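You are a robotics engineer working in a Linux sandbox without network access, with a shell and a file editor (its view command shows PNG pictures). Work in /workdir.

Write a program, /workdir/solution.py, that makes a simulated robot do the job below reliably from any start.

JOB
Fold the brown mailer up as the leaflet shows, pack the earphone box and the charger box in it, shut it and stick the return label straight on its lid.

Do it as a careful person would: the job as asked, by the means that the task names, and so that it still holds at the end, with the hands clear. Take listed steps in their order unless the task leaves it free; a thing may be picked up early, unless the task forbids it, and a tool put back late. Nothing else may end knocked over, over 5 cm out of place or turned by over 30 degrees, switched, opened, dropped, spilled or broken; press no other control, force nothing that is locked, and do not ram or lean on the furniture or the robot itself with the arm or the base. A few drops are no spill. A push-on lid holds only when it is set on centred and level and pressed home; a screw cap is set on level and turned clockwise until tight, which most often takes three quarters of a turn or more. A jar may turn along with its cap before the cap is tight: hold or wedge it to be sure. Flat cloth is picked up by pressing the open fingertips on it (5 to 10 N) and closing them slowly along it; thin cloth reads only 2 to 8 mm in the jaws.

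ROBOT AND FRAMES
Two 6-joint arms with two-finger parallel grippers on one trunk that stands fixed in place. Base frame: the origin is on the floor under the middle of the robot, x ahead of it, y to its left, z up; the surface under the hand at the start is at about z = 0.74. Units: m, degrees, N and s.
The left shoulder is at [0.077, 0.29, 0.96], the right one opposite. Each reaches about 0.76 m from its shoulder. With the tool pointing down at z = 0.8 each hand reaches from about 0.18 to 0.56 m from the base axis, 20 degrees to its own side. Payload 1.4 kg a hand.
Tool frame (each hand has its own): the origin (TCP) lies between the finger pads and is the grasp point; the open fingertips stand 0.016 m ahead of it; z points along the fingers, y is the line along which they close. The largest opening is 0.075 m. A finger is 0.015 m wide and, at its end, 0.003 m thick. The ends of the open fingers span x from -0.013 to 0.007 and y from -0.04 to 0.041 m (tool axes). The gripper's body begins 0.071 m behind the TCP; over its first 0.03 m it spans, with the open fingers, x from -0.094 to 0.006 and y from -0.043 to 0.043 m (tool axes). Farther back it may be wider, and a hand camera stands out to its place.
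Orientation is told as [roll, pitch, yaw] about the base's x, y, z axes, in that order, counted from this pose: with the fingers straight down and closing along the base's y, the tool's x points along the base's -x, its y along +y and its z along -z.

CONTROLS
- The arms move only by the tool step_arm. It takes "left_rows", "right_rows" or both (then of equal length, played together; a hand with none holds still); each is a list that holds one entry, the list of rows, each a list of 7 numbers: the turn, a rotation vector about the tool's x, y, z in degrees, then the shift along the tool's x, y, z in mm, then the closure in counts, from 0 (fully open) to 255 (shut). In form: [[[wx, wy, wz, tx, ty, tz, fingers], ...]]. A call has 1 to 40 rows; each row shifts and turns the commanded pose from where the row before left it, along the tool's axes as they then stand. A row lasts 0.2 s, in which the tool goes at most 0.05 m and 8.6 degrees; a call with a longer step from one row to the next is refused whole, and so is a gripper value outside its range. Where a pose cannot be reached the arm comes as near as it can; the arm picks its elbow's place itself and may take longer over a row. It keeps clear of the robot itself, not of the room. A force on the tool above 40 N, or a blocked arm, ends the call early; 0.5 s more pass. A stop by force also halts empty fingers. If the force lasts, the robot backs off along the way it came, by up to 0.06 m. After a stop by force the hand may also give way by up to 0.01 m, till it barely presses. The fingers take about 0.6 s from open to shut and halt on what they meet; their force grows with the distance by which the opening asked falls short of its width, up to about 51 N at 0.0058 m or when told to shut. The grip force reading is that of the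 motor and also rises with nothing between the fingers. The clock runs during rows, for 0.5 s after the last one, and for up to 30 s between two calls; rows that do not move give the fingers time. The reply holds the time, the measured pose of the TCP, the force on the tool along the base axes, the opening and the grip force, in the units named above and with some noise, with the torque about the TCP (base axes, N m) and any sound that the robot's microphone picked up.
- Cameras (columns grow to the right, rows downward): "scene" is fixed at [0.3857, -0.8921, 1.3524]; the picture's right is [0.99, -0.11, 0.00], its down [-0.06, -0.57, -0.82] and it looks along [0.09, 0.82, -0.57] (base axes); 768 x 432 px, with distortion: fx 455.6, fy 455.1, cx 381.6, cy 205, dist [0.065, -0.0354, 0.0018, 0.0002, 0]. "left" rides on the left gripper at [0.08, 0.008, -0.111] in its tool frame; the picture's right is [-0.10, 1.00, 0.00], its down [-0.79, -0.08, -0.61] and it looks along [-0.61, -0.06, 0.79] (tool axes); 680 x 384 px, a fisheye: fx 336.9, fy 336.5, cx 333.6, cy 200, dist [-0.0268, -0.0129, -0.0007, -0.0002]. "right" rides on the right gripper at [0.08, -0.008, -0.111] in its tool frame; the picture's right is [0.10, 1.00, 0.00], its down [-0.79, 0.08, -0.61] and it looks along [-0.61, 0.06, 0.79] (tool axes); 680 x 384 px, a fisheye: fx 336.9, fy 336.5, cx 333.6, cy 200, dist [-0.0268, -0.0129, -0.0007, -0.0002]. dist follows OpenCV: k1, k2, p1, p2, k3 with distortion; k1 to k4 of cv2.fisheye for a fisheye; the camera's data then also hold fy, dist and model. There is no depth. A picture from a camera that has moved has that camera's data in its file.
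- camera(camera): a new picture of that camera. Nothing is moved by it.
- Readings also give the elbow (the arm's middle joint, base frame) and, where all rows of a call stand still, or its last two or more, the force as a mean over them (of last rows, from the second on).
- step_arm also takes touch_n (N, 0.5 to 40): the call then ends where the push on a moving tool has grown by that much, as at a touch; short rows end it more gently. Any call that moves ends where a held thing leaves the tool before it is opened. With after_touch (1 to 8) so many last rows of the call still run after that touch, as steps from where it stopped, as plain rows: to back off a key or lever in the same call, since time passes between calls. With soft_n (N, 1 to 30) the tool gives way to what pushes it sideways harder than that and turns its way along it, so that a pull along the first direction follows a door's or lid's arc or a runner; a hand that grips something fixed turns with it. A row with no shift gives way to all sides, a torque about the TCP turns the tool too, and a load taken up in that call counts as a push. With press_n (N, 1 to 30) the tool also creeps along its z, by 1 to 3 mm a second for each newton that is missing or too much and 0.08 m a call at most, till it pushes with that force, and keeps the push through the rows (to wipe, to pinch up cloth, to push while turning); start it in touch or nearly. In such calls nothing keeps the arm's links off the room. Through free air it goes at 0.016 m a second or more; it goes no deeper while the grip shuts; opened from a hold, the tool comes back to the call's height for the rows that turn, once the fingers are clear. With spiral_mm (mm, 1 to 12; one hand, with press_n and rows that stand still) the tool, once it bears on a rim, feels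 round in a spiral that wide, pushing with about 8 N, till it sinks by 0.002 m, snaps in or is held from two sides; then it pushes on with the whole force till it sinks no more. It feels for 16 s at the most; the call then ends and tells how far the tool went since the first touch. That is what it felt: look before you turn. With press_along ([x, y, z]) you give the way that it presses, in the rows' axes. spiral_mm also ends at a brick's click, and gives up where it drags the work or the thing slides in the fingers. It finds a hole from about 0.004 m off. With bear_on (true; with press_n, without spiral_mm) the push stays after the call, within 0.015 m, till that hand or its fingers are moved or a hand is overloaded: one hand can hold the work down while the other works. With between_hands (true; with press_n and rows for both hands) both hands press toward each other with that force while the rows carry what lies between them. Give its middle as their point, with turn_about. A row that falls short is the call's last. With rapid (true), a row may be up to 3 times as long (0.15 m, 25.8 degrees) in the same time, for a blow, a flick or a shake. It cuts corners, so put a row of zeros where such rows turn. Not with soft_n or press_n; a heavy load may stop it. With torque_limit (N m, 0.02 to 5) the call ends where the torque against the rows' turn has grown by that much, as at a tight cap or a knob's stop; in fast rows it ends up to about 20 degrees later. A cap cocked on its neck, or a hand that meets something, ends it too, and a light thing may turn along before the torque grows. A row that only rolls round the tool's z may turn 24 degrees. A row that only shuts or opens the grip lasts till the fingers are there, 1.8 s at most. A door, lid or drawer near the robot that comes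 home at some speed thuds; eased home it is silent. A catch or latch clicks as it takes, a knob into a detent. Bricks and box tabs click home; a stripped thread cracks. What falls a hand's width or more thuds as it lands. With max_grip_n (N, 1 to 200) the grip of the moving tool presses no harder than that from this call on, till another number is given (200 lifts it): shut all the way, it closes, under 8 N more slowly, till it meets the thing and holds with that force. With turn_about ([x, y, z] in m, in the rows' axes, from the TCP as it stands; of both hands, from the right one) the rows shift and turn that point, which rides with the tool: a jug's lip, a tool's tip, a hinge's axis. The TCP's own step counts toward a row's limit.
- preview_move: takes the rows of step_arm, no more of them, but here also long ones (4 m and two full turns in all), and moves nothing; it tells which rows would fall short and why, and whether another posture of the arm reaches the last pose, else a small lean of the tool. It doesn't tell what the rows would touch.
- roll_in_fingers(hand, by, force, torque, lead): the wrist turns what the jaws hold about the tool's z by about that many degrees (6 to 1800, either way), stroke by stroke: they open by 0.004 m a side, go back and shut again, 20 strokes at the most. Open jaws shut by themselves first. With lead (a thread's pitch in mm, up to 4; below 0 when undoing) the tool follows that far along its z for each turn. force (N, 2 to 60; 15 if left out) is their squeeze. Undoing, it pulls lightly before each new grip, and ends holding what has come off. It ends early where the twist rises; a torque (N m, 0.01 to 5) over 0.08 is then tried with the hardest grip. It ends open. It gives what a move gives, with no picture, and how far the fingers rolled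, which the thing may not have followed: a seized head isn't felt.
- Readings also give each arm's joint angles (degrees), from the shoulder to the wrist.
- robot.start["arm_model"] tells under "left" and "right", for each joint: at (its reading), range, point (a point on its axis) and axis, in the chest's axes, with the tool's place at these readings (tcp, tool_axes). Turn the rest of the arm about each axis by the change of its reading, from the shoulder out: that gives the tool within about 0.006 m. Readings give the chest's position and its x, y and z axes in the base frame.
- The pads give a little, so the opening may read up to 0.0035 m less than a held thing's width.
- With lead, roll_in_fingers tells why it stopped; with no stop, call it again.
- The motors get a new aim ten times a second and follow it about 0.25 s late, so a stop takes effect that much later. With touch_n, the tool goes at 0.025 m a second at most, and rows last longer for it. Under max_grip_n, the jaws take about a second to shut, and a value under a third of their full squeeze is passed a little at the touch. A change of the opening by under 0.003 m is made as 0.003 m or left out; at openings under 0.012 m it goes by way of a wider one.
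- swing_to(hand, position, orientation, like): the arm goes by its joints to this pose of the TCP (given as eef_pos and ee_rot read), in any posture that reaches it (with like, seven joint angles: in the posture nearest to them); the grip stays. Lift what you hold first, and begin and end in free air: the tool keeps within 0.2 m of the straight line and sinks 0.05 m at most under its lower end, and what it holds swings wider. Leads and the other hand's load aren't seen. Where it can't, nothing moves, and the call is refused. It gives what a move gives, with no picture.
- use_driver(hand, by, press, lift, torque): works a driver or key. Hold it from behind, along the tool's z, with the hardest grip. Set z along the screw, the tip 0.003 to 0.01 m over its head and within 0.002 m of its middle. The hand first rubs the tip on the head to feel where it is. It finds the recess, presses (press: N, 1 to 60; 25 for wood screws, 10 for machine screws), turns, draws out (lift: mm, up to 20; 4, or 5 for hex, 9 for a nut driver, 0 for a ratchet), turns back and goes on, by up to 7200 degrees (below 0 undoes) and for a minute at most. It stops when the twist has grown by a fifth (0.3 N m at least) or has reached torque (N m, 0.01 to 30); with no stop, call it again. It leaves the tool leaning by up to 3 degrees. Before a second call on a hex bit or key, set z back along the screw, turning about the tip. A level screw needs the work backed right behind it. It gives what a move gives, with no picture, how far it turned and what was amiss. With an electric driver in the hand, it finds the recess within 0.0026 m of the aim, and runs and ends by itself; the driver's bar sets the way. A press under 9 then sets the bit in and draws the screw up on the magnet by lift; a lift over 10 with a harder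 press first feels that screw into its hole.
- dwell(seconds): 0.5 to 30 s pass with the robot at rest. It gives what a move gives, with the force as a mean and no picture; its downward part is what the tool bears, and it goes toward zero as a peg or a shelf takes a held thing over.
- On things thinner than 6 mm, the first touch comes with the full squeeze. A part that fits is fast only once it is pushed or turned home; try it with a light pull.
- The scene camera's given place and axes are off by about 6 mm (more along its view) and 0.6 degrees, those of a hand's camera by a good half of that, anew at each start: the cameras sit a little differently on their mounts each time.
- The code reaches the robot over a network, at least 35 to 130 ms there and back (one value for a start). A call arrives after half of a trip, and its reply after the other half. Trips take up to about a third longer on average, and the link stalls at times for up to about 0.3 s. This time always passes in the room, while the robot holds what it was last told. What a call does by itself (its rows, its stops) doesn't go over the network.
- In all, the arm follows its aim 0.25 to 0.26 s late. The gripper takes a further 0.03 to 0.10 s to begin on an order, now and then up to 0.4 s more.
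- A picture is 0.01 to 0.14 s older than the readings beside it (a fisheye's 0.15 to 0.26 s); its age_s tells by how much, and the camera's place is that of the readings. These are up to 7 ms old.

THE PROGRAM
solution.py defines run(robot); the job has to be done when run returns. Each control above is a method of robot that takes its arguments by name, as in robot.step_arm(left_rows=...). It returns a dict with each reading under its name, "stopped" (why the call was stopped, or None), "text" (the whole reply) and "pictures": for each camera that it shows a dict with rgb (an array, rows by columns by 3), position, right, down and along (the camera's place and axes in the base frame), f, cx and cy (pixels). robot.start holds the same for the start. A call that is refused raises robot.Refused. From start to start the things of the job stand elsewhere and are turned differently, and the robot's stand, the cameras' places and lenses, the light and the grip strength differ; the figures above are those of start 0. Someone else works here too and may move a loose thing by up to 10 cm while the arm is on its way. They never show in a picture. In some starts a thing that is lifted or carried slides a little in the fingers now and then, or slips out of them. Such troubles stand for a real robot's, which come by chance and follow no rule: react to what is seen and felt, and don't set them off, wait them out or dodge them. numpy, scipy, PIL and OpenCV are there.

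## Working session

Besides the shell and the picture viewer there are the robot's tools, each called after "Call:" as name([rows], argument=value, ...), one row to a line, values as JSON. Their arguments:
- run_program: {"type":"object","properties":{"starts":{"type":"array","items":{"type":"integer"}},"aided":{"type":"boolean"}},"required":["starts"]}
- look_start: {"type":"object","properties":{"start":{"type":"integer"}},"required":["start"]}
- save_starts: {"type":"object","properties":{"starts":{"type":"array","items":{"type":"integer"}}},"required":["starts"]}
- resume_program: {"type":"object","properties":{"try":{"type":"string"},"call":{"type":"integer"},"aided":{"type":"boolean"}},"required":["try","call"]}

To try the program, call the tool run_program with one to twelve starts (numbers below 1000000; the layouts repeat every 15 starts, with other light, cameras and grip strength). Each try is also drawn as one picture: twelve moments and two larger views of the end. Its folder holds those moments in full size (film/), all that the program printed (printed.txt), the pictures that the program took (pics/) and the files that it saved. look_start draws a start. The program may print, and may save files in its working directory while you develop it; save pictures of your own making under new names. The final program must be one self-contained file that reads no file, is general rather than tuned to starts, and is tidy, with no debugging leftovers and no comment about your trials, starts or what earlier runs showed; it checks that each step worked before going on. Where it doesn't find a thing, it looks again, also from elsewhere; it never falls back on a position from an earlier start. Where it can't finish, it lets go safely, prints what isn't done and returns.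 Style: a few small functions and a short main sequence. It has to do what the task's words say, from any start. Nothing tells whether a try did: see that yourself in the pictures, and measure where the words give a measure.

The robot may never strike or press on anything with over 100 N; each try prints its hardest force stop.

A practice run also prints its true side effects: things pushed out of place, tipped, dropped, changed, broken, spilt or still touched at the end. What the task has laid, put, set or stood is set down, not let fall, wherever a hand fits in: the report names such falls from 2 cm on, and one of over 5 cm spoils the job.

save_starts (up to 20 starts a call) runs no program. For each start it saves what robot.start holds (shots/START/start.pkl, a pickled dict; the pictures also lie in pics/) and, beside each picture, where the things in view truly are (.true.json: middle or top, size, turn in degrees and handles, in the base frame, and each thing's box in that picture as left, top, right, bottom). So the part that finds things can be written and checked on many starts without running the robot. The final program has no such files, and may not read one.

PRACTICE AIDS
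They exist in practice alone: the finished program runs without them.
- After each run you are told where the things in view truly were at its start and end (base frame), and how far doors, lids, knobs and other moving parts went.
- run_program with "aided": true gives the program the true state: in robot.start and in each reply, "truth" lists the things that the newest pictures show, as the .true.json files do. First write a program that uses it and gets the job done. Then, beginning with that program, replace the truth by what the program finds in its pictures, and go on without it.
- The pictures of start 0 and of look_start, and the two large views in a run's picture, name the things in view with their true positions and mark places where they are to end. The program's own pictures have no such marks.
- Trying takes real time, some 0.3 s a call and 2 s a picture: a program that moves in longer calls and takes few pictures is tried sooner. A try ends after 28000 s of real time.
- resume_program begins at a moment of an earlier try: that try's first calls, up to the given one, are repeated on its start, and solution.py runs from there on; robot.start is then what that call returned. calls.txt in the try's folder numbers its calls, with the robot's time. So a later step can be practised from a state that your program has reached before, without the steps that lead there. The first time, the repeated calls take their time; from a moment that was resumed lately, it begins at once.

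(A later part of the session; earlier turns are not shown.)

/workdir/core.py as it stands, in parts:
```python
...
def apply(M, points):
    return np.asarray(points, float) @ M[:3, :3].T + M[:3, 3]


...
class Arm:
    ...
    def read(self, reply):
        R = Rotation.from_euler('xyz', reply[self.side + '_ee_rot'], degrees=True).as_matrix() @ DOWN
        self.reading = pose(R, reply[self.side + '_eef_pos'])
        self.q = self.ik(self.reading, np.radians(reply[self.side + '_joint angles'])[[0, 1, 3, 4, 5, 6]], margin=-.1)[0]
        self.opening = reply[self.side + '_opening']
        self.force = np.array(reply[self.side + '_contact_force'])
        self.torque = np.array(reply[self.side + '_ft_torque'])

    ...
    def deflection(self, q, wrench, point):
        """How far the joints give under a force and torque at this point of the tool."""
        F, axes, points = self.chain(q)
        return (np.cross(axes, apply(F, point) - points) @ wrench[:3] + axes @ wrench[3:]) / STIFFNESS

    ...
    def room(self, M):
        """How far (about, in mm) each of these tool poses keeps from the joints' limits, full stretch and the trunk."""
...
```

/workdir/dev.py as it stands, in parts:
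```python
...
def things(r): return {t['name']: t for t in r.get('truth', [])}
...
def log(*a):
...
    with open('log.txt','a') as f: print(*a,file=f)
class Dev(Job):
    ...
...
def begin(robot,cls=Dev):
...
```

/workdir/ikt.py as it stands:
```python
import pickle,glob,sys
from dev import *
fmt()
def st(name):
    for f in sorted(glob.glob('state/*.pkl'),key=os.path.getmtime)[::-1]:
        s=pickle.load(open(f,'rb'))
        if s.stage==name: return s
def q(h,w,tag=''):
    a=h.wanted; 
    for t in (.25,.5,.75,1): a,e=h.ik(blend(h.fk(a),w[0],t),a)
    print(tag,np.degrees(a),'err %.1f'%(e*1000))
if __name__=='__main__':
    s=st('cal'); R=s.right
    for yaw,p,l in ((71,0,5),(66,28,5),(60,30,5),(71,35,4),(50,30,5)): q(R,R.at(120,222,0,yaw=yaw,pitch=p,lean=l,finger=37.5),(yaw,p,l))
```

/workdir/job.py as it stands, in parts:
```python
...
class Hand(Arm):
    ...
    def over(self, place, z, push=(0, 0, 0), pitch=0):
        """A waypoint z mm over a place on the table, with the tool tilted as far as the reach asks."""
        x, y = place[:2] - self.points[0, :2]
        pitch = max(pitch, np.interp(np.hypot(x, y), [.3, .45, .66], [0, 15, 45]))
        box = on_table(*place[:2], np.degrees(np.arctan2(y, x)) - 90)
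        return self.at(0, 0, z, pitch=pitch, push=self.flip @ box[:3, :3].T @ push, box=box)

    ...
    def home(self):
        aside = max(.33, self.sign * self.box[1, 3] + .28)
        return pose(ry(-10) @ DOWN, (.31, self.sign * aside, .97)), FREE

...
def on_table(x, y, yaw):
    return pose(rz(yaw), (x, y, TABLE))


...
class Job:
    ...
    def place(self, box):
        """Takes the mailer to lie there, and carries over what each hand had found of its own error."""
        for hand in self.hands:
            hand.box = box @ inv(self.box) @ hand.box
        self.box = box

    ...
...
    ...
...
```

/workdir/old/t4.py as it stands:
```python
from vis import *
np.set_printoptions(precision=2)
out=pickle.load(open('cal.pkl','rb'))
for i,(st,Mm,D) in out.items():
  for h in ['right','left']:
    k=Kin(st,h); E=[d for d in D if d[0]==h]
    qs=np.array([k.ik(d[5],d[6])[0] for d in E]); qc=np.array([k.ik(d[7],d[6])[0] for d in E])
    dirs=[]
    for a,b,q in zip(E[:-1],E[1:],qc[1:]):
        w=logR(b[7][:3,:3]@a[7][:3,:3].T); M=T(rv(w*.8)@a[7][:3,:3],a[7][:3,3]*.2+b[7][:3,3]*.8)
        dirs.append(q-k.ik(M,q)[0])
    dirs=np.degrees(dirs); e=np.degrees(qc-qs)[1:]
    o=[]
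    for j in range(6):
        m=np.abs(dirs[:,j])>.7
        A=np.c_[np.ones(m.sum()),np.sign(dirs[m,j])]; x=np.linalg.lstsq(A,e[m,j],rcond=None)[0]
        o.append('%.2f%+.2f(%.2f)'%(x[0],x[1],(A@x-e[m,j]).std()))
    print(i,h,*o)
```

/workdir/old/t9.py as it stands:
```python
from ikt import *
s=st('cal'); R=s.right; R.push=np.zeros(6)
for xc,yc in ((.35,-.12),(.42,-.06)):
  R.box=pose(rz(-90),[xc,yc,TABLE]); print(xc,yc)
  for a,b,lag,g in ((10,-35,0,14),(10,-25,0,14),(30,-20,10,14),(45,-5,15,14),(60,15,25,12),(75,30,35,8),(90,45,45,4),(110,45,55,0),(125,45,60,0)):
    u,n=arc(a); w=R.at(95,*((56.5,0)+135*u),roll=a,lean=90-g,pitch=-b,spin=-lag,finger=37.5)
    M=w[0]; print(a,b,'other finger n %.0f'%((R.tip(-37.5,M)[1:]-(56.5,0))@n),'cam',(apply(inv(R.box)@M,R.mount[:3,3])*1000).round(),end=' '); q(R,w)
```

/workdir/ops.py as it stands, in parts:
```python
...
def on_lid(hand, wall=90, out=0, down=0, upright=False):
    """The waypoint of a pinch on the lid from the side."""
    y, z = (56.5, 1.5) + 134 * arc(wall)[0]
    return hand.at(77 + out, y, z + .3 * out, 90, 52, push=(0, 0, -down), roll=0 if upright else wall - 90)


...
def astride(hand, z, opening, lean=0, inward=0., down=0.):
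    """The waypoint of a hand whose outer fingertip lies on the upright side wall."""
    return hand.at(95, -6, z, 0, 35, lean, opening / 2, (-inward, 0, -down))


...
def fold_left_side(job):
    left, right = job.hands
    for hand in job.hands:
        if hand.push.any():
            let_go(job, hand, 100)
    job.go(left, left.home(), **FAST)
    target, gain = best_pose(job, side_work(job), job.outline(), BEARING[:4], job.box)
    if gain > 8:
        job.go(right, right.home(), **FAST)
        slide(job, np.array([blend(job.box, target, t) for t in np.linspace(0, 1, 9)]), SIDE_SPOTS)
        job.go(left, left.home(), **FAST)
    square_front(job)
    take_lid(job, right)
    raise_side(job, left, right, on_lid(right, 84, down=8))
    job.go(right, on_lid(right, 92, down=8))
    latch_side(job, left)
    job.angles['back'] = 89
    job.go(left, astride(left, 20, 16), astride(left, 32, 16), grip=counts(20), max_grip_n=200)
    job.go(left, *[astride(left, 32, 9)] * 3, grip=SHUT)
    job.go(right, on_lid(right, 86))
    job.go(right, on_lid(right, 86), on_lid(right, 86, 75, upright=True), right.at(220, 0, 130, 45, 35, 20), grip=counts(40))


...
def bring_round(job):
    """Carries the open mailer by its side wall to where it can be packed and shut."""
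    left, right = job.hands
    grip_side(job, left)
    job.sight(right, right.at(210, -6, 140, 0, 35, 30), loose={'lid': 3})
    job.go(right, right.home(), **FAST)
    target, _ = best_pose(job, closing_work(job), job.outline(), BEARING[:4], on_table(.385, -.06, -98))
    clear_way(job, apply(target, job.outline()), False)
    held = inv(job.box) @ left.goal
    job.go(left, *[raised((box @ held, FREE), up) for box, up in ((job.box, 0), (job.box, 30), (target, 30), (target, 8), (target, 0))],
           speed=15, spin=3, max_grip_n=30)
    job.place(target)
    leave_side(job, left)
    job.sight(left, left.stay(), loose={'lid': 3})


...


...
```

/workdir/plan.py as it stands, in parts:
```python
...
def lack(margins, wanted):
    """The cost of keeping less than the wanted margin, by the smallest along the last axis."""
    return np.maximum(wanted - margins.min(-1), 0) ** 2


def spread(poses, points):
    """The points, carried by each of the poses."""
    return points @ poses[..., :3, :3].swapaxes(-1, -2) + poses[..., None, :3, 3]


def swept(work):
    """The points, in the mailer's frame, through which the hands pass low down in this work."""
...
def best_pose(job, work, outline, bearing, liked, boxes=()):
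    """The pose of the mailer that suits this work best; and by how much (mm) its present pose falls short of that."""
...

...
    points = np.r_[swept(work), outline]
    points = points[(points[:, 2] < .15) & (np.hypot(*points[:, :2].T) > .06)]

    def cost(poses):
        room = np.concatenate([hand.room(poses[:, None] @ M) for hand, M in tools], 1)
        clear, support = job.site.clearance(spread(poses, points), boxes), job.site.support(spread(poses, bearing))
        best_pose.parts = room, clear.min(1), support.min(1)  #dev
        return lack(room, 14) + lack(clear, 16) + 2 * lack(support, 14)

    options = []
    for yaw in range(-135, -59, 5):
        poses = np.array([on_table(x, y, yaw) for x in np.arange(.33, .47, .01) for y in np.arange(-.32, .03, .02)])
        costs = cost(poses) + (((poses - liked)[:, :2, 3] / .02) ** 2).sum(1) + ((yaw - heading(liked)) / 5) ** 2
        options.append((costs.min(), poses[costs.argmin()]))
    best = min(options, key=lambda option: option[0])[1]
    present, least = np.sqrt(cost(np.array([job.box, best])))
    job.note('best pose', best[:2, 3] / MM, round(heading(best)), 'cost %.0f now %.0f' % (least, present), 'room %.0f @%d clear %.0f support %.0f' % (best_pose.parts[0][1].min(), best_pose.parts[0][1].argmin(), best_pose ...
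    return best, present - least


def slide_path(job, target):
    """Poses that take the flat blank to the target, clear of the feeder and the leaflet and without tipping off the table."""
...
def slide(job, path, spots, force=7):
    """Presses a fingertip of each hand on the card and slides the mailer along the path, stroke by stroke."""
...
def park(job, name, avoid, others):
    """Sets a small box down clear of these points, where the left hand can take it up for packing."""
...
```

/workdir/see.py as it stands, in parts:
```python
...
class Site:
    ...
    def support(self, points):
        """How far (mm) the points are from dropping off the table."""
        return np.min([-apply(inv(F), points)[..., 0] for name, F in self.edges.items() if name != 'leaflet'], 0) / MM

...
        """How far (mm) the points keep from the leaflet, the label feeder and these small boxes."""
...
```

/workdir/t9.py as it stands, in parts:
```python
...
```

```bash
        job.go(hand, waypoint, waypoint, grip=counts(opening))
        if lid in (35, 55, 67): job.tell(hand, 'corner', -opening / 2); job.ang('', ('left',))  #dev
    job.go(hand, *[hand.at(8, -12, z, 90, 20, finger=30, push=(0, 0, -f), roll=30) for z, f in ((96, 4), (90, 5))], grip=counts(60))
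    job.go(hand, hand.shifted(0, 0, 0), on_top(hand, 130), grip=OPEN)
    job.ang('free', ('left',))  #dev
    job.go(hand, *[on_top(hand, z, f) for z, f in ((105, 1), (85, 3), (75, 5), (70, 8), (70, 12))], speed=12)
    job.tell(hand, 'home')  #dev
    let_go(job, hand)
    job.angles.update({'lid': 85, 'flap': 88, 'left wing': 90, 'right wing': 90})
    job.sight(hand, hand.at(170, 0, 150, 90, 40), loose={'lid': 15})
    require(job.angles['lid'] > 86, 'the lid does not stay shut')


# ---------------------------------------------------------------- the label
PEELING = ((-32, 85), (-36, 100), (-40, 120), (-45, 145), (-60, 175))
LAYING = ((-20, 130), (-22, 115), (-26, 100), (-30, 85), (-30, 78), (-30, 78))


def on_label(hand, place, spin, pitch, y, z, down=0, opening=0):
    """The waypoint of a pinch on the label's near end; with an opening, that of the finger on its printed face."""
    return hand.at(spin / 15, y, z, 0, pitch, finger=spin / 180 * opening, push=(0, 0, -down), spin=spin, box=place)


def label_spot(hand):
    return hand.box @ pose(p=(.02, .002, 0))


def label_grasp(job):
    """The hand, its spin and its pitch that best reach both the label and the lid."""
    def cost(grasp):
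        hand, spin, pitch = grasp
        taking = np.array([on_label(hand, job.site.things['label'], spin, pitch, *p)[0] for p in ((-90, 140), (-55, 75), (-29, 75), *PEELING)])
        laying = np.array([on_label(hand, label_spot(hand), spin, p, -30, z)[0] for p, z in ((45, 175), (45, 78), (-8, 70))])
        points = spread(taking, hand_points(30))
        clear = np.minimum(job.site.clearance(points, feeder=False), outside(job.box, points, (-97, -60, -99), (97, 60, 72)))
        return lack(hand.room(taking), 14) + lack(hand.room(laying), 14) + lack(clear.ravel(), 15) + abs(pitch - 55)

    grasp = min([(hand, spin, pitch) for hand in job.hands[::-1] for spin in (90, -90) for pitch in (35, 45, 55, 65)], key=cost)
    job.note('label grasp', grasp[0].side, grasp[1:], 'cost %.0f' % cost(grasp) ** .5)  #dev
    return grasp


def take_label(job):
    """Pinches the label's free end and peels it off the feeder."""
    hand, spin, pitch = label_grasp(job)

    def at(y, z):
        return on_label(hand, job.site.things['label'], spin, pitch, y, z)

    job.move({h: [raised(h.stay(), 50), h.home()] for h in job.hands}, **FAST)
    job.go(hand, at(-90, 200), at(-70, 140), grip=counts(30), max_grip_n=200, **FAST)
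    if find_again(job, hand, 'label') is None:
        search(job, hand, 'label')
        raise Failed('the label has moved')
    job.go(hand, at(-62, 85), at(-55, 75), speed=15)
    job.insist(hand, [at(y, 75) for y in (-55, -55, -42, -29, -29)], speed=8)
    job.tell(hand, 'at label'); job.note(apply(inv(job.site.things['label']) @ hand.now, (0, 0, .016)) / MM)  #dev
    job.go(hand, *[at(-29, 75)] * 4, grip=SHUT, max_grip_n=15)
    job.relax()
    job.go(hand, *[at(y, z) for y, z in PEELING], speed=8)
    job.ang('peeled', (hand.side,)); job.note(job.whereis('label'))  #dev
    job.labeller = hand, spin


def stick_label(job):
    """Lays the label on the lid, pins it with one finger while the other lets go of its glue, and smooths it."""
    hand, spin = job.labeller

    def at(pitch, y, z, down=0, opening=0):
        return on_label(hand, label_spot(hand), spin, pitch, y, z, down, opening)

    job.go(hand, at(45, -20, 185), speed=20)
    job.go(hand, at(45, -20, 150), speed=15)
    job.look(hand, **WIDE)
    job.go(hand, *[at(45, y, z) for y, z in LAYING], speed=8)
    job.ang('laid', (hand.side,)); job.note(job.whereis('label'), job.where())  #dev
    job.go(hand, *[at(pitch, -30, z, f) for pitch, z, f in ((25, 75, 0), (5, 72, 0), (-8, 70, 2), (-8, 70, 5))], speed=8, spin=4)
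    job.ang('pinned', (hand.side,)); job.note(job.whereis('label'), job.where())  #dev
    for opening in (10, 25, 45):
        job.go(hand, *[at(-8, -30 + opening / 3, 70, 5, opening)] * 2, grip=counts(opening), max_grip_n=200)
        job.ang('open', (hand.side,)); job.note(job.whereis('label'), job.where())  #dev
    job.go(hand, at(-8, -15, 70, 0, 45), at(-8, -15, 110, 0, 45), at(0, 0, 110), speed=15)
    job.ang('free', (hand.side,)); job.note(job.whereis('label'), job.where())  #dev
    job.go(hand, *[at(0, 0, z, f) for z, f in ((110, 0), (85, 0), (75, 0), (70, 2), (70, 6))], grip=counts(8), speed=12)
    for opening in (25, 45, 60, 72):
        job.go(hand, at(0, 0, 70, 6), grip=counts(opening))
    job.go(hand, at(0, 0, 70), at(0, 0, 100), at(20, -20, 150))
    picture = job.view(hand)
    spot = label_spot(hand)
    score, seen = find({**picture, 'pose': pose(p=(0, 0, 6 * MM)) @ picture['pose']}, 'label', (spot[:2, 3] - .08, spot[:2, 3] + .08))
    job.note('stuck %.2f' % score, (inv(spot) @ seen)[:2, 3] / MM, '%.1f' % heading(inv(spot) @ seen), job.whereis('label'), job.where())  #dev
    job.move({h: [h.home()] for h in job.hands}, **FAST)
    require(score > SURE['label'], 'the label is not on the lid')


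# ---------------------------------------------------------------- laying the work out
BEARING = np.r_[rectangle(186, 113), [(-205, 37, 0), (-205, -37, 0), (150, 37, 0), (150, -37, 0), (111, 56, 0)]] * MM
SIDE_SPOTS = np.array([(side * x, y, 0) for side in (-1, 1) for x, y in ((215, -10), (190, -10), (155, -30))]) * MM
FLAT_SPOTS = np.array([(0, y, 0) for y in (-90, 0, 90, 180, 265)] + [(side * x, y, 0) for side in (-1, 1) for x, y in ((190, 0), (125, 0), (60, 180), (60, -90))]) * MM


def wall_work(job):
    """The main waypoints, hand by hand, of folding the front wall, the back wall and the ears."""
    right = job.right
    return ([(hand, [on_side(hand, 90), on_side(hand, 3)]) for hand in job.hands]
            + [(right, [prying(right, wall, 45, wide=True), prying(right, wall, wide=True), prying(right, wall, 0, 48)]) for wall in PRIES]
            + [(right, [on_wall(right, wall, 16, out=10)] + [on_wall(right, wall, a) for a in (50, 90, 120, 150)]) for wall in PRIES]
            + [(hand, [on_ear(hand, end, EARS[end][0][0], out=40 * (end == 'back'), up=40)] + [on_ear(hand, end, a) for a, *_ in EARS[end][::2]])
               for hand in job.hands for end in EARS])


def side_work(job):
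    """The main waypoints of folding the side walls."""
    return ([(job.right, [on_front(job.right, 93)]), (job.right, [on_lid(job.right, 55, 75, upright=True), on_lid(job.right, 92)])]
            + [(hand, [rising(hand, 9, 11, out=35), rising(hand, 42, 18), rising(hand, 90, 18, opening=64), astride(hand, 55, 64, 45),
                       astride(hand, 20, 9), astride(hand, 20, 9, down=16)]) for hand in job.hands])


def closing_work(job):
    """The main waypoints of packing, shutting and labelling."""
    left, right = job.hands
    return ([(left, [astride(left, 32, 9), astride(left, 110, 24, 10)]),
             (left, [on_box(left, left.box, PACKING, z, 0, x, -5) for x in SLOTS.values() for z in (100, 6)]),
             (right, [on_flap(right, -25, out=70)] + [on_flap(right, a) for a in (-25, 55, 134)]),
             (right, [on_corner(right, lid, flap)[0] for lid, flap in ((0, 65), (30, 100), (67, 120))] + [on_top(right, 70)])]
            + [(hand, [fork(hand, 160, 29, 130), on_wing(hand, -25), on_wing(hand, 90), fork(hand, 57, 53, 116, opening=6)]) for hand in job.hands])


def clear_way(job, points, move=True):
    """Parks the small boxes that lie in the way of these points."""
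    low = points[points[:, 2] < TABLE + .035]
    for name in sorted(BOXES, key=lambda name: job.site.things[name][1, 3], reverse=True):
        gap = job.site.clearance(low * (1, 1, 0) + (0, 0, TABLE), [name], False, False).min()
        job.note('gap', name, round(gap))  #dev
        if gap < 12 and move:
            park(job, name, low, list(BOXES))
    if move:
        job.go(job.left, job.left.home(), **FAST)


def lay_out(job):
    """Clears the small boxes away and slides the blank to where both hands reach all its creases."""
    work = wall_work(job) + side_work(job)
    target, _ = best_pose(job, work, RIM, BEARING, on_table(.38, -.15, -90))
    later, _ = best_pose(job, closing_work(job), BEARING[:4], BEARING[:4], on_table(.385, -.06, -98))
    path = slide_path(job, target)
    clear_way(job, np.r_[spread(path[1:], RIM[::2]).reshape(-1, 3), apply(target, swept(work)), apply(later, RIM[OWNER == 0] * 1.2)])
    job.sight(job.right, job.right.over(apply(job.box, (0, .05, 0)), 170))
    slide(job, slide_path(job, target), FLAT_SPOTS)
EOF
cat > main.py <<'EOF'
from ops import *

# ---------------------------------------------------------------- the job
STEPS = [('find the blank', calibrate), ('find the other things', survey), ('lay the blank out', lay_out),
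         ('crease the back wall', pry, 'back'), ('crease the front wall', pry, 'front'),
         ('stand the front wall up', fold_front), ('stand the back wall up', fold_back),
         ('turn the right ears in', fold_ears, 'right'), ('turn the left ears in', fold_ears, 'left'),
         ('fold the left side', fold_left_side), ('fold the right side', fold_right_side), ('bring the mailer round', bring_round),
         ('pack the charger box', pack, 'charger box'), ('pack the earphone box', pack, 'earphone box'),
         ('fold the flap', fold_flap), ('fold the wings', fold_wings), ('shut the lid', shut_lid),
         ('take the label', take_label), ('stick the label on', stick_label)]


def retreat(job):
    """Sets down what is carried, lets go, and draws the hands back the way their fingers point."""
    job.relax()
    with contextlib.suppress(Failed):
        if job.carried:
            hand, (name, place, grasp) = job.left, job.carried
            job.go(hand, hand.lifted(100), on_box(hand, place, grasp, 100))
            set_down(job, hand, name, lambda z, down: on_box(hand, place, grasp, z, down))
    job.carried = None
    for hand in job.hands:
        with contextlib.suppress(Failed):
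            here = hand.now
            job.go(hand, (here, FREE))
            job.go(hand, (here, FREE), (here, FREE), grip=counts(hand.opening / MM + 14), max_grip_n=200)
            job.go(hand, raised((here @ pose(p=(0, 0, -.07)), FREE), 25), speed=15)
            job.go(hand, hand.lifted(170), hand.home(), grip=OPEN)


def attempt(job, step, *arguments):
    """Does a step, and begins it anew from a safe place if it fails; gives the last trouble, or None."""
    for _ in range(job.tries):  #dev
        try:
            step(job, *arguments)
            return None
        except Failed as failure:
            trouble = str(failure)
            job.failed(trouble)  #dev
            retreat(job)
    return trouble


def run(robot):
    job = Job(robot)
    for number, (what, *step) in enumerate(STEPS):
        trouble = attempt(job, *step)
        if trouble:
            print(f'Stopped, as {trouble}. Not done:', ', '.join(what for what, *_ in STEPS[number:]))
            return
EOF
python3 - <<'EOF'
import re
s=open('job.py').read()
s=s.replace("""    def shifted(self, x, y, z):""","""    def lifted(self, z):
        \"\"\"The waypoint straight over the present one, with the fingertips at least z mm high.\"\"\"
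        return raised(self.stay(), max(0, z - self.tip()[2]))

    def shifted(self, x, y, z):""")
s=s.replace("""        self.box, self.angles, self.done, self.heard = np.eye(4), {}, set(), ''
""","""        self.box, self.angles, self.done, self.heard, self.carried = np.eye(4), {}, set(), '', None
""")
s=s.replace("""            rows, belongs, before = {hand: [] for hand in steps}, [], [dict(vars(hand)) for hand in self.hands]
            while done < count and len(belongs) < 34:
                moves = {hand: hand.advance(*path[min(done, len(path) - 1)]) for hand, path in steps.items()}
                parts = 1 + int(max(max(np.linalg.norm(S[:3, 3]) / .048, np.linalg.norm(turn_of(S)) / .145) for S in moves.values()))
                belongs += [done] * parts
                done += 1
                self.worst = max(self.worst, *(hand.shortfall for hand in steps))  #dev
                if len(belongs) > 40 or any(hand.shortfall > .04 for hand in steps):
                    for hand, state in zip(self.hands, before):
                        vars(hand).update(state)
                    raise Failed('a place is out of reach')
                for hand, S in moves.items():
                    rows[hand] += hand.rows(S, parts)
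            reply = self.call('step_arm', **{hand.side + '_rows': [r] for hand, r in rows.items()}, **options)
""","""            rows, belongs, before = {hand: [] for hand in steps}, [], [dict(vars(hand)) for hand in self.hands]
            try:
                while done < count and len(belongs) < 34:
                    moves = {hand: hand.advance(*path[min(done, len(path) - 1)]) for hand, path in steps.items()}
                    self.worst = max(self.worst, *(hand.shortfall for hand in steps))  #dev
                    require(all(hand.shortfall < .04 for hand in steps), 'a place is out of reach')
                    parts = 1 + int(max(max(np.linalg.norm(S[:3, 3]) / .048, np.linalg.norm(turn_of(S)) / .145) for S in moves.values()))
                    belongs += [done] * parts
                    done += 1
                    for hand, S in moves.items():
                        rows[hand] += hand.rows(S, parts)
                reply = self.call('step_arm', **{hand.side + '_rows': [r] for hand, r in rows.items()}, **options)
            except (Failed, self.robot.Refused) as refusal:
                for hand, state in zip(self.hands, before):
                    vars(hand).update(state)
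                raise Failed(str(refusal)) from None
""")
s=s[:s.index("    def fresh(self, step):")]+'''    def sight(self, hand, *waypoints, loose=None, grip=None):
        """Goes to a place near the mailer and finds the mailer from there; follows it if it has moved."""
        self.go(hand, *waypoints, grip=grip, speed=38, spin=7)
        for _ in range(3):
            local = inv(hand.box) @ hand.goal
            require(self.look(hand, loose, **WIDE), 'the mailer is not to be seen')
            if np.linalg.norm((hand.box @ local - hand.goal)[:3, 3]) < 18 * MM:
                return
            self.go(hand, (hand.box @ local, FREE))

    def outline(self):
        """Points on the mailer's edges as it is now folded, in its own frame."""
        return carry(self.angles, OWNER, RIM)[::2]
'''
open('job.py','w').write(s)
s=open('see.py').read()
s=s.replace("""    def clearance(self, points, boxes=(), feeder=True):""","""    def clearance(self, points, boxes=(), feeder=True, leaflet=True):""").replace("gaps = [.45 * up - ahead]","gaps = [.45 * up - ahead] * leaflet")
open('see.py','w').write(s)
s=open('plan.py').read()
s=s.replace("raised(h.stay(), max(0, 110 - h.tip()[2]))","h.lifted(110)").replace("raised(hand.stay(), max(0, 200 - hand.tip()[2]))","hand.lifted(200)").replace("raised(hand.stay(), max(0, 130 - hand.tip()[2]))","hand.lifted(130)")
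s=s.replace("""    if abs(hand.opening / MM - width) < 5:
        return True""","""    if abs(hand.opening / MM - width) < 5:
        job.carried = name, things[name], grasp
        return True""")
s=s.replace("""    held = abs(hand.opening / MM - BOXES[name][0]) < 6
""","""    held, job.carried = abs(hand.opening / MM - BOXES[name][0]) < 6, None
""")
s=s.replace("\n\nPACKING = (0, 25)\n","").replace("# ---------------------------------------------------------------- the small boxes\n","# ---------------------------------------------------------------- the small boxes\nPACKING = (0, 25)\n\n")
s=s.replace('''    points = np.r_[swept(work), outline]
''','''    def local(hand, M, push):
        M, B = liked @ inv(hand.box) @ M, (liked @ inv(hand.box))[:3, :3]
        if push.any():
            q = hand.ik(M, hand.q0)[0]
            M = hand.fk(q + hand.deflection(q, np.r_[B @ push[:3], B @ push[3:]], (0, 0, .016)))
        return inv(liked) @ M

    tools = [(hand, np.array([local(hand, *waypoint) for waypoint in waypoints])) for hand, waypoints in work]
    points = np.r_[swept(work), outline]
''').replace("hand.room(poses[:, None] @ np.array([inv(hand.box) @ M for M, _ in waypoints])) for hand, waypoints in work]","hand.room(poses[:, None] @ M) for hand, M in tools]")
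open('plan.py','w').write(s)
EOF
cat > dev.py <<'EOF'
# development helpers (never part of the final program)
import pickle, os, time, glob, sys, traceback
from main import *
import main
def fmt(): np.set_printoptions(precision=1, suppress=True, linewidth=250)
def things(r): return {t['name']: t for t in r.get('truth', [])}
NAMES={'front wall':'front','back wall':'back','lid':'lid','tuck flap':'flap'}
def short(n):
    n=n.replace('brown mailer ','')
    return NAMES.get(n) or n.replace(' wall top',' top').replace(' wall','').replace('lid wing','wing')
def brief(n): return n.replace('right ','R').replace('left ','L').replace(' ear','e')
LOG=[None]
def log(*a):
    if LOG[0]: return print(*a)
    with open('log.txt','a') as f: print(*a,file=f)
class Dev(Job):
    calls=0; true={}; truth={}; pic=None; worst=0; tries=3; aided=True; fit=(0,0)
    def call(s, name, **kw):
        s.calls += 1; r = Job.call(s,name,**kw)
        odd = [l[:200] for l in r['text'].split('\n') if not l.startswith(('left_', 'right_', 'chest', 't:','stops so far')) and 'joints allow a turn' not in l and l.strip()]
        if odd and name!='camera': log('  NOTE', s.calls, r['t'], odd)
        if name=='camera':
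            s.truth=things(r); s.true={**s.true,**{short(n):t['now'] for n,t in s.truth.items() if 'now' in t}}
        return r
    def picture(s,name):
        s.pic=Job.picture(s,name); p={k:v for k,v in s.pic.items() if k not in('rgb','raw')}; h=getattr(s,name,None)
        pickle.dump(dict(p,t=s.reply['t'],white=s.white[name],name=name,truth=s.truth,box=s.box,hbox=h and h.box,angles=dict(s.angles),opening=h and h.opening,mount=h and h.mount,jpg=cv2.imencode('.jpg',s.pic['raw'][...,::-1],[1,95])[1]),open('shot_%04d.pkl'%s.calls,'wb'))
        return s.pic
    def move(s,paths,**kw):
        s.worst=0
        try: Job.move(s,paths,**kw)
        finally:
            if s.worst>.002: log('  IK SHORT',s.calls,round(s.worst*1000,1),[(h.side[0],np.degrees(h.wanted).round()) for h in paths])
    def dump(s,tag):
        robot,pic,r=s.robot,s.pic,s.reply; s.robot=s.pic=s.reply=None
        try:
            for f in ('/workdir/state/%s.pkl' % key(r),'state_%04d.pkl'%s.calls): pickle.dump(s, open(f, 'wb'))
        finally: s.robot,s.pic,s.reply=robot,pic,r
        log('==',tag,'call',s.calls,'t',r['t'])
    def failed(s,trouble):
        log('!! FAILED',s.calls,trouble,[f.name+':%d'%f.lineno for f in traceback.extract_tb(sys.exc_info()[2])][1:])
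        s.ang('failed',('scene','left','right')); s.dump('failure')
    def note(s,*a): log(' ',s.calls,*a)
    def where(s):
        m=s.truth.get('brown mailer') or s.truth.get('brown mailer inside')
        return 'true %s %s'%(np.array(m['centre'][:2])*1000,m['yaw']) if m else ''
    def whereis(s,name):
        t=s.truth.get('return label' if name=='label' else name)
        return 'is %s yaw %s tilt %s z %s'%(np.array(t['centre'])*1000,t['yaw'],t.get('tilt'),t.get('foot_top_z')) if t else ''
    def look(s,hand,loose=None,**kw):
        old=hand.tip(); ok=Job.look(s,hand,loose,**kw)
        log('look',s.calls,hand.side[0],'' if ok else 'BAD',s.fit[0],'%.2f'%s.fit[1],'d',hand.tip()-old,'box',(s.box[:2,3]*1000).round(),'%.0f'%heading(s.box),s.where(),' '.join('%s %.0f(%s)'%(brief(k),s.angles.get(k,0),'%.0f'%s.true.get(k,-99) if k in map(short,s.truth) else '?') for k in loose or {}))
        import tt; cv2.imwrite('look_%04d.jpg'%s.calls,tt.draw(s.pic,inv(hand.box)@hand.now@hand.mount,s.angles))
        return ok
    def tell(s, hand, tag='', finger=0):
        log('%-8s' % tag, s.calls, hand.side[0], 'tip', hand.tip(finger), 'goal', hand.tip(finger,hand.goal), 'F', hand.flip@hand.box[:3, :3].T @ hand.force, 'op %.1f' % (hand.opening * 1000))
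    def ang(s, tag='', cams=('scene',)):
        if not s.aided: return
        T = {}
        for c in cams: s.picture(c); T.update(s.truth)
        m = T.get('brown mailer', {}); fresh={short(n) for n in T}
        old=getattr(s,'shown',{}); at=(m.get('centre'), m.get('yaw'), m.get('tilt')); log('  ANG', tag, s.calls, at if at!=old.get('at') and m else '', ' '.join('%s=%.0f' % (brief(n), a) for n, a in sorted(s.true.items()) if n in fresh and abs(a-old.get(n,0)) > 1.5)); s.shown={**old,'at':at,**{n:a for n,a in s.true.items() if n in fresh and abs(a-old.get(n,0))>1.5}}
        s.truth=T
        return T
def key(r): return '%.1f_%.4f_%.4f' % (r['t'], r['left_eef_pos'][0], r['right_eef_pos'][1])
def begin(robot,cls=Dev):
    fmt(); cv2.setNumThreads(1)
    if robot.start['t'] == 0: s=cls(robot); s.reply=robot.start
    else:
        me = np.array(key(robot.start).split('_'), float)
        f = min(glob.glob('/workdir/state/*.pkl'), key=lambda f: np.abs((np.array(f.split('/')[-1][:-4].split('_'), float) - me) * [.001, 1, 1]).sum())
        log('resume', f, me); s = pickle.load(open(f, 'rb')); s.robot = robot; s.left.read(robot.start); s.right.read(robot.start); s.reply=robot.start
    s.aided='truth' in robot.start
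    return s
def steps(s,last=None,tries=3):
    s.tries=tries
    for what,*step in STEPS:
        if what not in s.done:
            t0=time.process_time()
            try: trouble=attempt(s,*step)
            except Exception: log(traceback.format_exc()); print('crash in',what); return
            if trouble: log('GAVE UP',what,trouble); print('gave up:',what,trouble); return
            s.done.add(what); s.dump('DONE %s (cpu %.0f)'%(what,time.process_time()-t0))
        if what==last: return
    log('ALL DONE')
def shot(f):
    p=pickle.load(open(f,'rb')); p['raw']=cv2.imdecode(p['jpg'],1)[...,::-1].copy(); p['rgb']=p['raw']/p['white']
    if p['mount'] is not None:
        class A: opening=p['opening']; mount=p['mount']
        p['rgb'][hidden(p,A)]=np.nan
    return p
EOF
rm -f state/*.pkl
cat > t9.py <<'EOF'
from dev import *
from t4 import load
fmt(); LOG[0]=1
NEAR={}
def offline(i):
    st,T=load(i)
    class Rb: start=st; Refused=KeyError
    s=Dev(Rb); m=T['brown mailer']; s.place(pose(rz(m['yaw']),(*m['centre'][:2],TABLE)))
    p=st['pictures']['scene']; p={**p,'rgb':p['rgb']/s.white['scene'],'pose':camera_pose(p)}
    for name,(o,span,turns) in EDGES.items():
        e=find_edge([p],o,span,turns); s.site.edges[name]=e
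    E=s.site.edges
    if E['left'] is None: E['left']=on_table(.47,.25,90)
    E['right']=on_table(.47,E['left'][1,3]-.73,-90)
    if E['leaflet'] is None: E['leaflet']=on_table(.7,-.1,0)
    if E['near'] is None: E['near']=on_table(.3,-.1,180)
    for n in BOXES: t=T[n]; s.site.things[n]=on_table(*t['centre'][:2],wrap(t['yaw']-90+90,180)-90)
    t=T['return label']; s.site.things['label']=on_table(*t['centre'][:2],t['yaw'])
    return s
if __name__=='__main__':
  for i in map(int,sys.argv[1:]):
    s=offline(i); E=s.site.edges; t0=time.time()
    print(i,'near %.3f left %.3f leaf %.3f/%.0f'%(E['near'][0,3],E['left'][1,3],E['leaflet'][0,3],heading(E['leaflet'])),'label',s.site.things['label'][:2,3]*1000,round(heading(s.site.things['label'])))
    A,_=best_pose(s,wall_work(s)+side_work(s),RIM,BEARING,on_table(.38,-.15,-90))
    B,_=best_pose(s,closing_work(s),BEARING[:4],BEARING[:4],on_table(.385,-.06,-98))
    s.place(B); label_grasp(s)
  print(time.time()-t0)
EOF
python3 t9.py $(seq 0 14)
```

```text
0 near 0.248 left 0.221 leaf 0.718/3 label [587. 131.] -89
  0 best pose [ 400. -180.] -100 cost 20 now 369 room -4 @9 clear 7 support 80
  0 best pose [380. -40.] -100 cost 0 now 369 room 24 @10 clear 17 support 60
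  0 label grasp right (90, 65) cost 4
1 near 0.293 left 0.302 leaf 0.781/0 label [625. 112.] -64
  0 best pose [ 380. -140.] -90 cost 19 now 146 room -5 @43 clear 22 support 31
  0 best pose [380. -60.] -100 cost 0 now 151 room 26 @10 clear 34 support 15
  0 label grasp right (90, 55) cost 0
2 near 0.287 left 0.146 leaf 0.775/0 label [520. 122.] -121
  0 best pose [ 390. -200.] -100 cost 30 now 456 room -8 @56 clear -5 support 31
  0 best pose [370. -40.] -95 cost 0 now 448 room 22 @10 clear 18 support 19
  0 label grasp left (90, 55) cost 5
3 near 0.245 left 0.266 leaf 0.709/3 label [537.  72.] -86
  0 best pose [ 380. -240.] -100 cost 34 now 374 room -20 @43 clear 9 support 63
  0 best pose [380. -60.] -100 cost 0 now 366 room 26 @10 clear 16 support 63
  0 label grasp right (90, 55) cost 0
4 near 0.300 left 0.356 leaf 0.805/3 label [659. 264.] -93
  0 best pose [ 390. -160.] -95 cost 18 now 48 room -4 @9 clear 115 support 26
  0 best pose [390. -60.] -100 cost 0 now 50 room 22 @10 clear 65 support 18
  0 label grasp left (90, 55) cost 29
5 near 0.356 left 0.212 leaf 0.859/0 label [658. 105.] -112
  0 best pose [ 420. -140.] -95 cost 43 now 463 room -22 @9 clear 4 support -0
  0 best pose [ 430. -100.] -100 cost 22 now 384 room -1 @15 clear 19 support 2
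  0 label grasp left (-90, 55) cost 38
6 near 0.209 left 0.305 leaf 0.703/3 label [543. 187.] -68
  0 best pose [ 390. -160.] -95 cost 18 now 487 room -4 @9 clear 17 support 112
  0 best pose [360. -20.] -90 cost 0 now 381 room 17 @10 clear 16 support 95
  0 label grasp right (90, 55) cost 0
7 near 0.311 left 0.215 leaf 0.805/0 label [624.  99.] -120
  0 best pose [ 380. -140.] -90 cost 19 now 216 room -5 @43 clear 18 support 13
  0 best pose [400. -60.] -100 cost 0 now 218 room 17 @10 clear 39 support 17
  0 label grasp left (90, 55) cost 35
8 near 0.194 left 0.350 leaf 0.685/-3 label [547. 166.] -59
  0 best pose [ 370. -160.] -90 cost 26 now 53 room -10 @56 clear 7 support 70
  0 best pose [350. -20.] -95 cost 0 now 58 room 19 @3 clear 16 support 92
  0 label grasp right (90, 55) cost 2
9 near 0.185 left 0.233 leaf 0.631/-3 label [518. 157.] -102
  0 best pose [350. -60.] -85 cost 49 now 104 room -23 @50 clear -16 support 86
  0 best pose [360. -20.] -90 cost 0 now 132 room 17 @10 clear 30 support 119
  0 label grasp left (90, 55) cost 0
10 near 0.239 left 0.317 leaf 0.730/-3 label [598. 109.] -95
  0 best pose [ 380. -140.] -90 cost 21 now 116 room -5 @43 clear 6 support 85
  0 best pose [380. -60.] -100 cost 0 now 130 room 26 @10 clear 29 support 69
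  0 label grasp right (90, 65) cost 14
11 near 0.296 left 0.152 leaf 0.793/-3 label [656. -58.] -83
  0 best pose [ 400. -160.] -100 cost 24 now 153 room -5 @9 clear 2 support 32
  0 best pose [390. -60.] -100 cost 0 now 180 room 22 @10 clear 97 support 22
  0 label grasp right (90, 55) cost 0
12 near 0.200 left 0.272 leaf 0.653/-9 label [413. 158.] -84
  0 best pose [ 370. -140.] -90 cost 45 now 76 room -10 @56 clear -22 support 114
  0 best pose [380. -60.] -100 cost 10 now 112 room 26 @10 clear 6 support 108
  0 label grasp right (90, 45) cost 8
13 near 0.300 left 0.134 leaf 0.664/0 label [490. 195.] -73
  0 best pose [ 370. -160.] -90 cost 29 now 320 room -10 @56 clear -0 support 14
  0 best pose [ 420. -100.] -100 cost 8 now 231 room 6 @18 clear 13 support 48
  0 label grasp right (90, 55) cost 0
14 near 0.284 left 0.224 leaf 0.793/0 label [678.  36.] -88
  0 best pose [ 390. -160.] -95 cost 18 now 152 room -4 @9 clear 39 support 42
  0 best pose [380. -60.] -100 cost 0 now 196 room 26 @10 clear 90 support 24
  0 label grasp right (90, 65) cost 3
5.206127882003784
```

```bash
cd /workdir; cat > t10.py <<'EOF'
from t9 import *
s=offline(8)
for P in ((.368,-.19,-90),(.39,-.16,-95),(.35,-.1,-90),(.42,-.14,-95)):
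    s.place(on_table(*P)); k=0; out=[]
    for h,ws in wall_work(s)+side_work(s):
        for M,push in ws:
            if push.any():
                q=h.ik(M,h.q0)[0]; M=h.fk(q+h.deflection(q,push,(0,0,.016)))
            r=h.room(M); q,j,st,tr=h.parts
            if r<10: out.append('%d%s:%s%.0f'%(k,h.side[0],'j%d '%(1+np.minimum(q-h.range[:,0],h.range[:,1]-q).argmin()) if j==r else 'S' if abs(st-r)<1e-6 else 'T',r))
            k+=1
    print(P,*out)
k=0
for h,ws in wall_work(s)+side_work(s): print(k,h.side[0],end='; '); k+=len(ws)
print(np.degrees(s.right.range).T)
EOF
python3 t10.py
```

```text
(0.368, -0.19, -90) 9r:j4 6 10r:S7 33r:j3 5 43r:j4 -24 50l:T8 56r:T-13
(0.39, -0.16, -95) 9r:j4 -4 10r:S6 33r:j3 4 43r:j4 1 56r:T2
(0.35, -0.1, -90) 9r:j4 4 20l:T3 21l:T3 31r:T3 32r:T3 33r:j3 -5 50l:T-12 56r:T-25
(0.42, -0.14, -95) 9r:j4 -22 10r:S-20 11r:S2 43r:j4 -3
0 l; 2 r; 4 r; 7 r; 10 r; 15 r; 20 l; 26 l; 31 r; 37 r; 42 r; 43 r; 45 l; 51 r; [[-148.  -88.    2.  -88.    2. -118.]
 [ 173.  118.  175.   88.  178.  118.]]
```

```bash
cd /workdir; python3 - <<'EOF'
s=open('plan.py').read()
s=s.replace("""    points = np.r_[swept(work), outline]
""","""    points = swept(work)
""").replace("""        best_pose.parts = room, clear.min(1), support.min(1)  #dev
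        return lack(room, 14) + lack(clear, 16) + 2 * lack(support, 14)""","""        free = job.site.clearance(spread(poses, outline), boxes)
        best_pose.parts = room, clear.min(1), support.min(1), free.min(1)  #dev
        return lack(room, 14) + lack(clear, 16) + 6 * lack(free, 8) + 2 * lack(support, 14)""").replace("clear %.0f support %.0f' % (best_pose.parts[0][1].min(), best_pose.parts[0][1].argmin(), best_pose.parts[1][1], best_pose.parts[2][1]))","clear %.0f support %.0f free %.0f' % (best_pose.parts[0][1].min(), best_pose.parts[0][1].argmin(), *(p[1] for p in best_pose.parts[1:])))")
s=s.replace("for x in np.arange(.33, .47, .01) for y in np.arange(-.32, .03, .02)]","for x in np.arange(.32, .47, .01) for y in np.arange(-.32, .03, .02)]")
open('plan.py','w').write(s)
s=open('ops.py').read()
s=s.replace("(job.right, [on_lid(job.right, 55, 75, upright=True), on_lid(job.right, 92)])","(job.right, [on_lid(job.right, 84, 75), on_lid(job.right, 84)])").replace("astride(hand, 20, 9, down=16)])","astride(hand, 20, 9, down=13)])")
s=s.replace("""    work = wall_work(job) + side_work(job)
    target, _ = best_pose(job, work, RIM, BEARING, on_table(.38, -.15, -90))
""","""    work = wall_work(job)
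    target, _ = best_pose(job, work, RIM[::2], BEARING, on_table(.39, -.17, -92))
""").replace("apply(target, swept(work))","apply(target, swept(work + side_work(job)))")
open('ops.py','w').write(s)
s=open('t9.py').read()
s=s.replace("""    A,_=best_pose(s,wall_work(s)+side_work(s),RIM,BEARING,on_table(.38,-.15,-90))
    B,_=best_pose(s,closing_work(s),BEARING[:4],BEARING[:4],on_table(.385,-.06,-98))
    s.place(B); label_grasp(s)""","""    A,_=best_pose(s,wall_work(s),RIM[::2],BEARING,on_table(.39,-.17,-92)); s.place(A); s.angles={'back':60,'front':85,'left back ear':80,'right back ear':80,'left front ear':80,'right front ear':80}
    best_pose(s,side_work(s),s.outline(),BEARING[:4],A)""")
open('t9.py','w').write(s)
EOF
python3 t9.py $(seq 0 14) | grep -v near
```

```text
  0 best pose [ 360. -200.] -90 cost 10 now 367 room 4 @33 clear 25 support 56 free 66
  0 best pose [ 410. -140.] -100 cost 0 now 41 room 15 @1 clear 44 support 90 free 70
  0 best pose [ 370. -180.] -90 cost 10 now 146 room 4 @33 clear 38 support 21 free 109
  0 best pose [ 410. -140.] -100 cost 0 now 36 room 15 @1 clear 80 support 45 free 105
  0 best pose [ 370. -260.] -95 cost 15 now 453 room -1 @10 clear 19 support 19 free 107
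  0 best pose [ 390. -120.] -95 cost 4 now 57 room 10 @14 clear 48 support 39 free 14
  0 best pose [ 370. -260.] -95 cost 16 now 369 room -1 @10 clear 11 support 51 free 48
  0 best pose [ 400. -140.] -100 cost 1 now 57 room 13 @14 clear 40 support 83 free 29
  0 best pose [ 370. -180.] -90 cost 10 now 48 room 4 @9 clear 143 support 14 free 142
  0 best pose [ 410. -140.] -100 cost 0 now 36 room 15 @1 clear 104 support 38 free 188
  0 best pose [ 420. -140.] -95 cost 43 now 462 room -22 @9 clear 4 support -0 free 64
  0 best pose [ 450. -120.] -100 cost 0 now 28 room 15 @1 clear 93 support 22 free 72
  0 best pose [ 370. -180.] -90 cost 10 now 345 room 4 @33 clear 26 support 95 free 40
  0 best pose [ 400. -100.] -95 cost 0 now 36 room 18 @1 clear 33 support 127 free 73
  0 best pose [ 380. -160.] -90 cost 16 now 216 room -2 @9 clear 19 support 13 free 64
  0 best pose [ 410. -140.] -100 cost 0 now 31 room 15 @1 clear 94 support 27 free 80
  0 best pose [ 370. -180.] -90 cost 10 now 30 room 4 @9 clear 20 support 50 free 14
  0 best pose [ 400. -100.] -95 cost 0 now 36 room 18 @1 clear 42 support 142 free 69
  0 best pose [ 330. -200.] -90 cost 38 now 91 room -17 @21 clear 15 support 89 free -1
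  0 best pose [ 390. -120.] -95 cost 3 now 47 room 11 @14 clear 32 support 141 free 27
  0 best pose [ 360. -200.] -90 cost 10 now 111 room 4 @33 clear 22 support 63 free 68
  0 best pose [ 410. -140.] -100 cost 0 now 41 room 15 @1 clear 60 support 99 free 76
  0 best pose [ 380. -200.] -95 cost 11 now 153 room 3 @33 clear 23 support 20 free 26
  0 best pose [ 420. -160.] -105 cost 0 now 33 room 15 @9 clear 120 support 45 free 49
  0 best pose [ 340. -180.] -90 cost 29 now 103 room -8 @33 clear 7 support 84 free 1
  0 best pose [ 360. -100.] -85 cost 19 now 49 room -3 @1 clear 20 support 96 free 5
  0 best pose [ 360. -200.] -90 cost 18 now 296 room 4 @33 clear 32 support 4 free 10
  0 best pose [390. -80.] -90 cost 2 now 44 room 12 @1 clear 38 support 34 free 43
  0 best pose [ 370. -180.] -90 cost 10 now 149 room 4 @33 clear 74 support 30 free 81
  0 best pose [ 410. -140.] -100 cost 0 now 36 room 15 @1 clear 155 support 54 free 92
4.787541627883911
```

```bash
cd /workdir; python3 - <<'EOF'
s=open('ops.py').read()
a=s.index("def clear_way(job, points, move=True):")
s=s[:a]+'''def clear_way(job, points):
    """Parks the small boxes that lie in the way of these points."""
    low = points[points[:, 2] < TABLE + .035] * (1, 1, 0) + (0, 0, TABLE)
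    for name in sorted(BOXES, key=lambda name: -job.site.things[name][1, 3]):
        gap = job.site.clearance(low, [name], False, False).min()
        job.note('gap', name, round(gap))  #dev
        if gap < 12:
            park(job, name, low, list(BOXES))
    job.go(job.left, job.left.home(), **FAST)


def lay_out(job):
    """Clears the small boxes away and slides the blank to where both hands reach all its creases."""
    walls, sides, base = wall_work(job), side_work(job), RIM[np.abs(RIM[:, 1]) < .06][::2]
    target, _ = best_pose(job, walls, RIM[::2], BEARING, on_table(.39, -.17, -92))
    second, _ = best_pose(job, sides, base, BEARING[:4], target)
    third, _ = best_pose(job, closing_work(job), BEARING[:4], BEARING[:4], CLOSING)
    path = slide_path(job, target)
    clear_way(job, np.r_[spread(path, RIM[::2])[2:].reshape(-1, 3), apply(target, swept(walls)), apply(second, np.r_[swept(sides), base]), apply(third, RIM[OWNER == 0])])
    job.sight(job.right, job.right.over(apply(job.box, (0, .05, 0)), 170))
    slide(job, slide_path(job, target), FLAT_SPOTS)
'''
s=s.replace("    clear_way(job, apply(target, job.outline()), False)\n","").replace("job.outline(), BEARING[:4], on_table(.385, -.06, -98))","job.outline(), BEARING[:4], CLOSING, BOXES)").replace("job.outline(), BEARING[:4], job.box)","job.outline(), BEARING[:4], job.box, BOXES)")
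s=s.replace("SIDE_SPOTS = ","CLOSING = on_table(.385, -.06, -98)\nSIDE_SPOTS = ")
open('ops.py','w').write(s)
EOF
cat > solution.py <<'EOF'
import os; os.environ['OMP_NUM_THREADS']=os.environ['OPENBLAS_NUM_THREADS']='1'
import sys; sys.path.insert(0,'/workdir')
import dev
def run(robot):
    dev.steps(dev.begin(robot),'lay the blank out',tries=1)
EOF
python3 -c "import dev"
```

```text
(no output)
```

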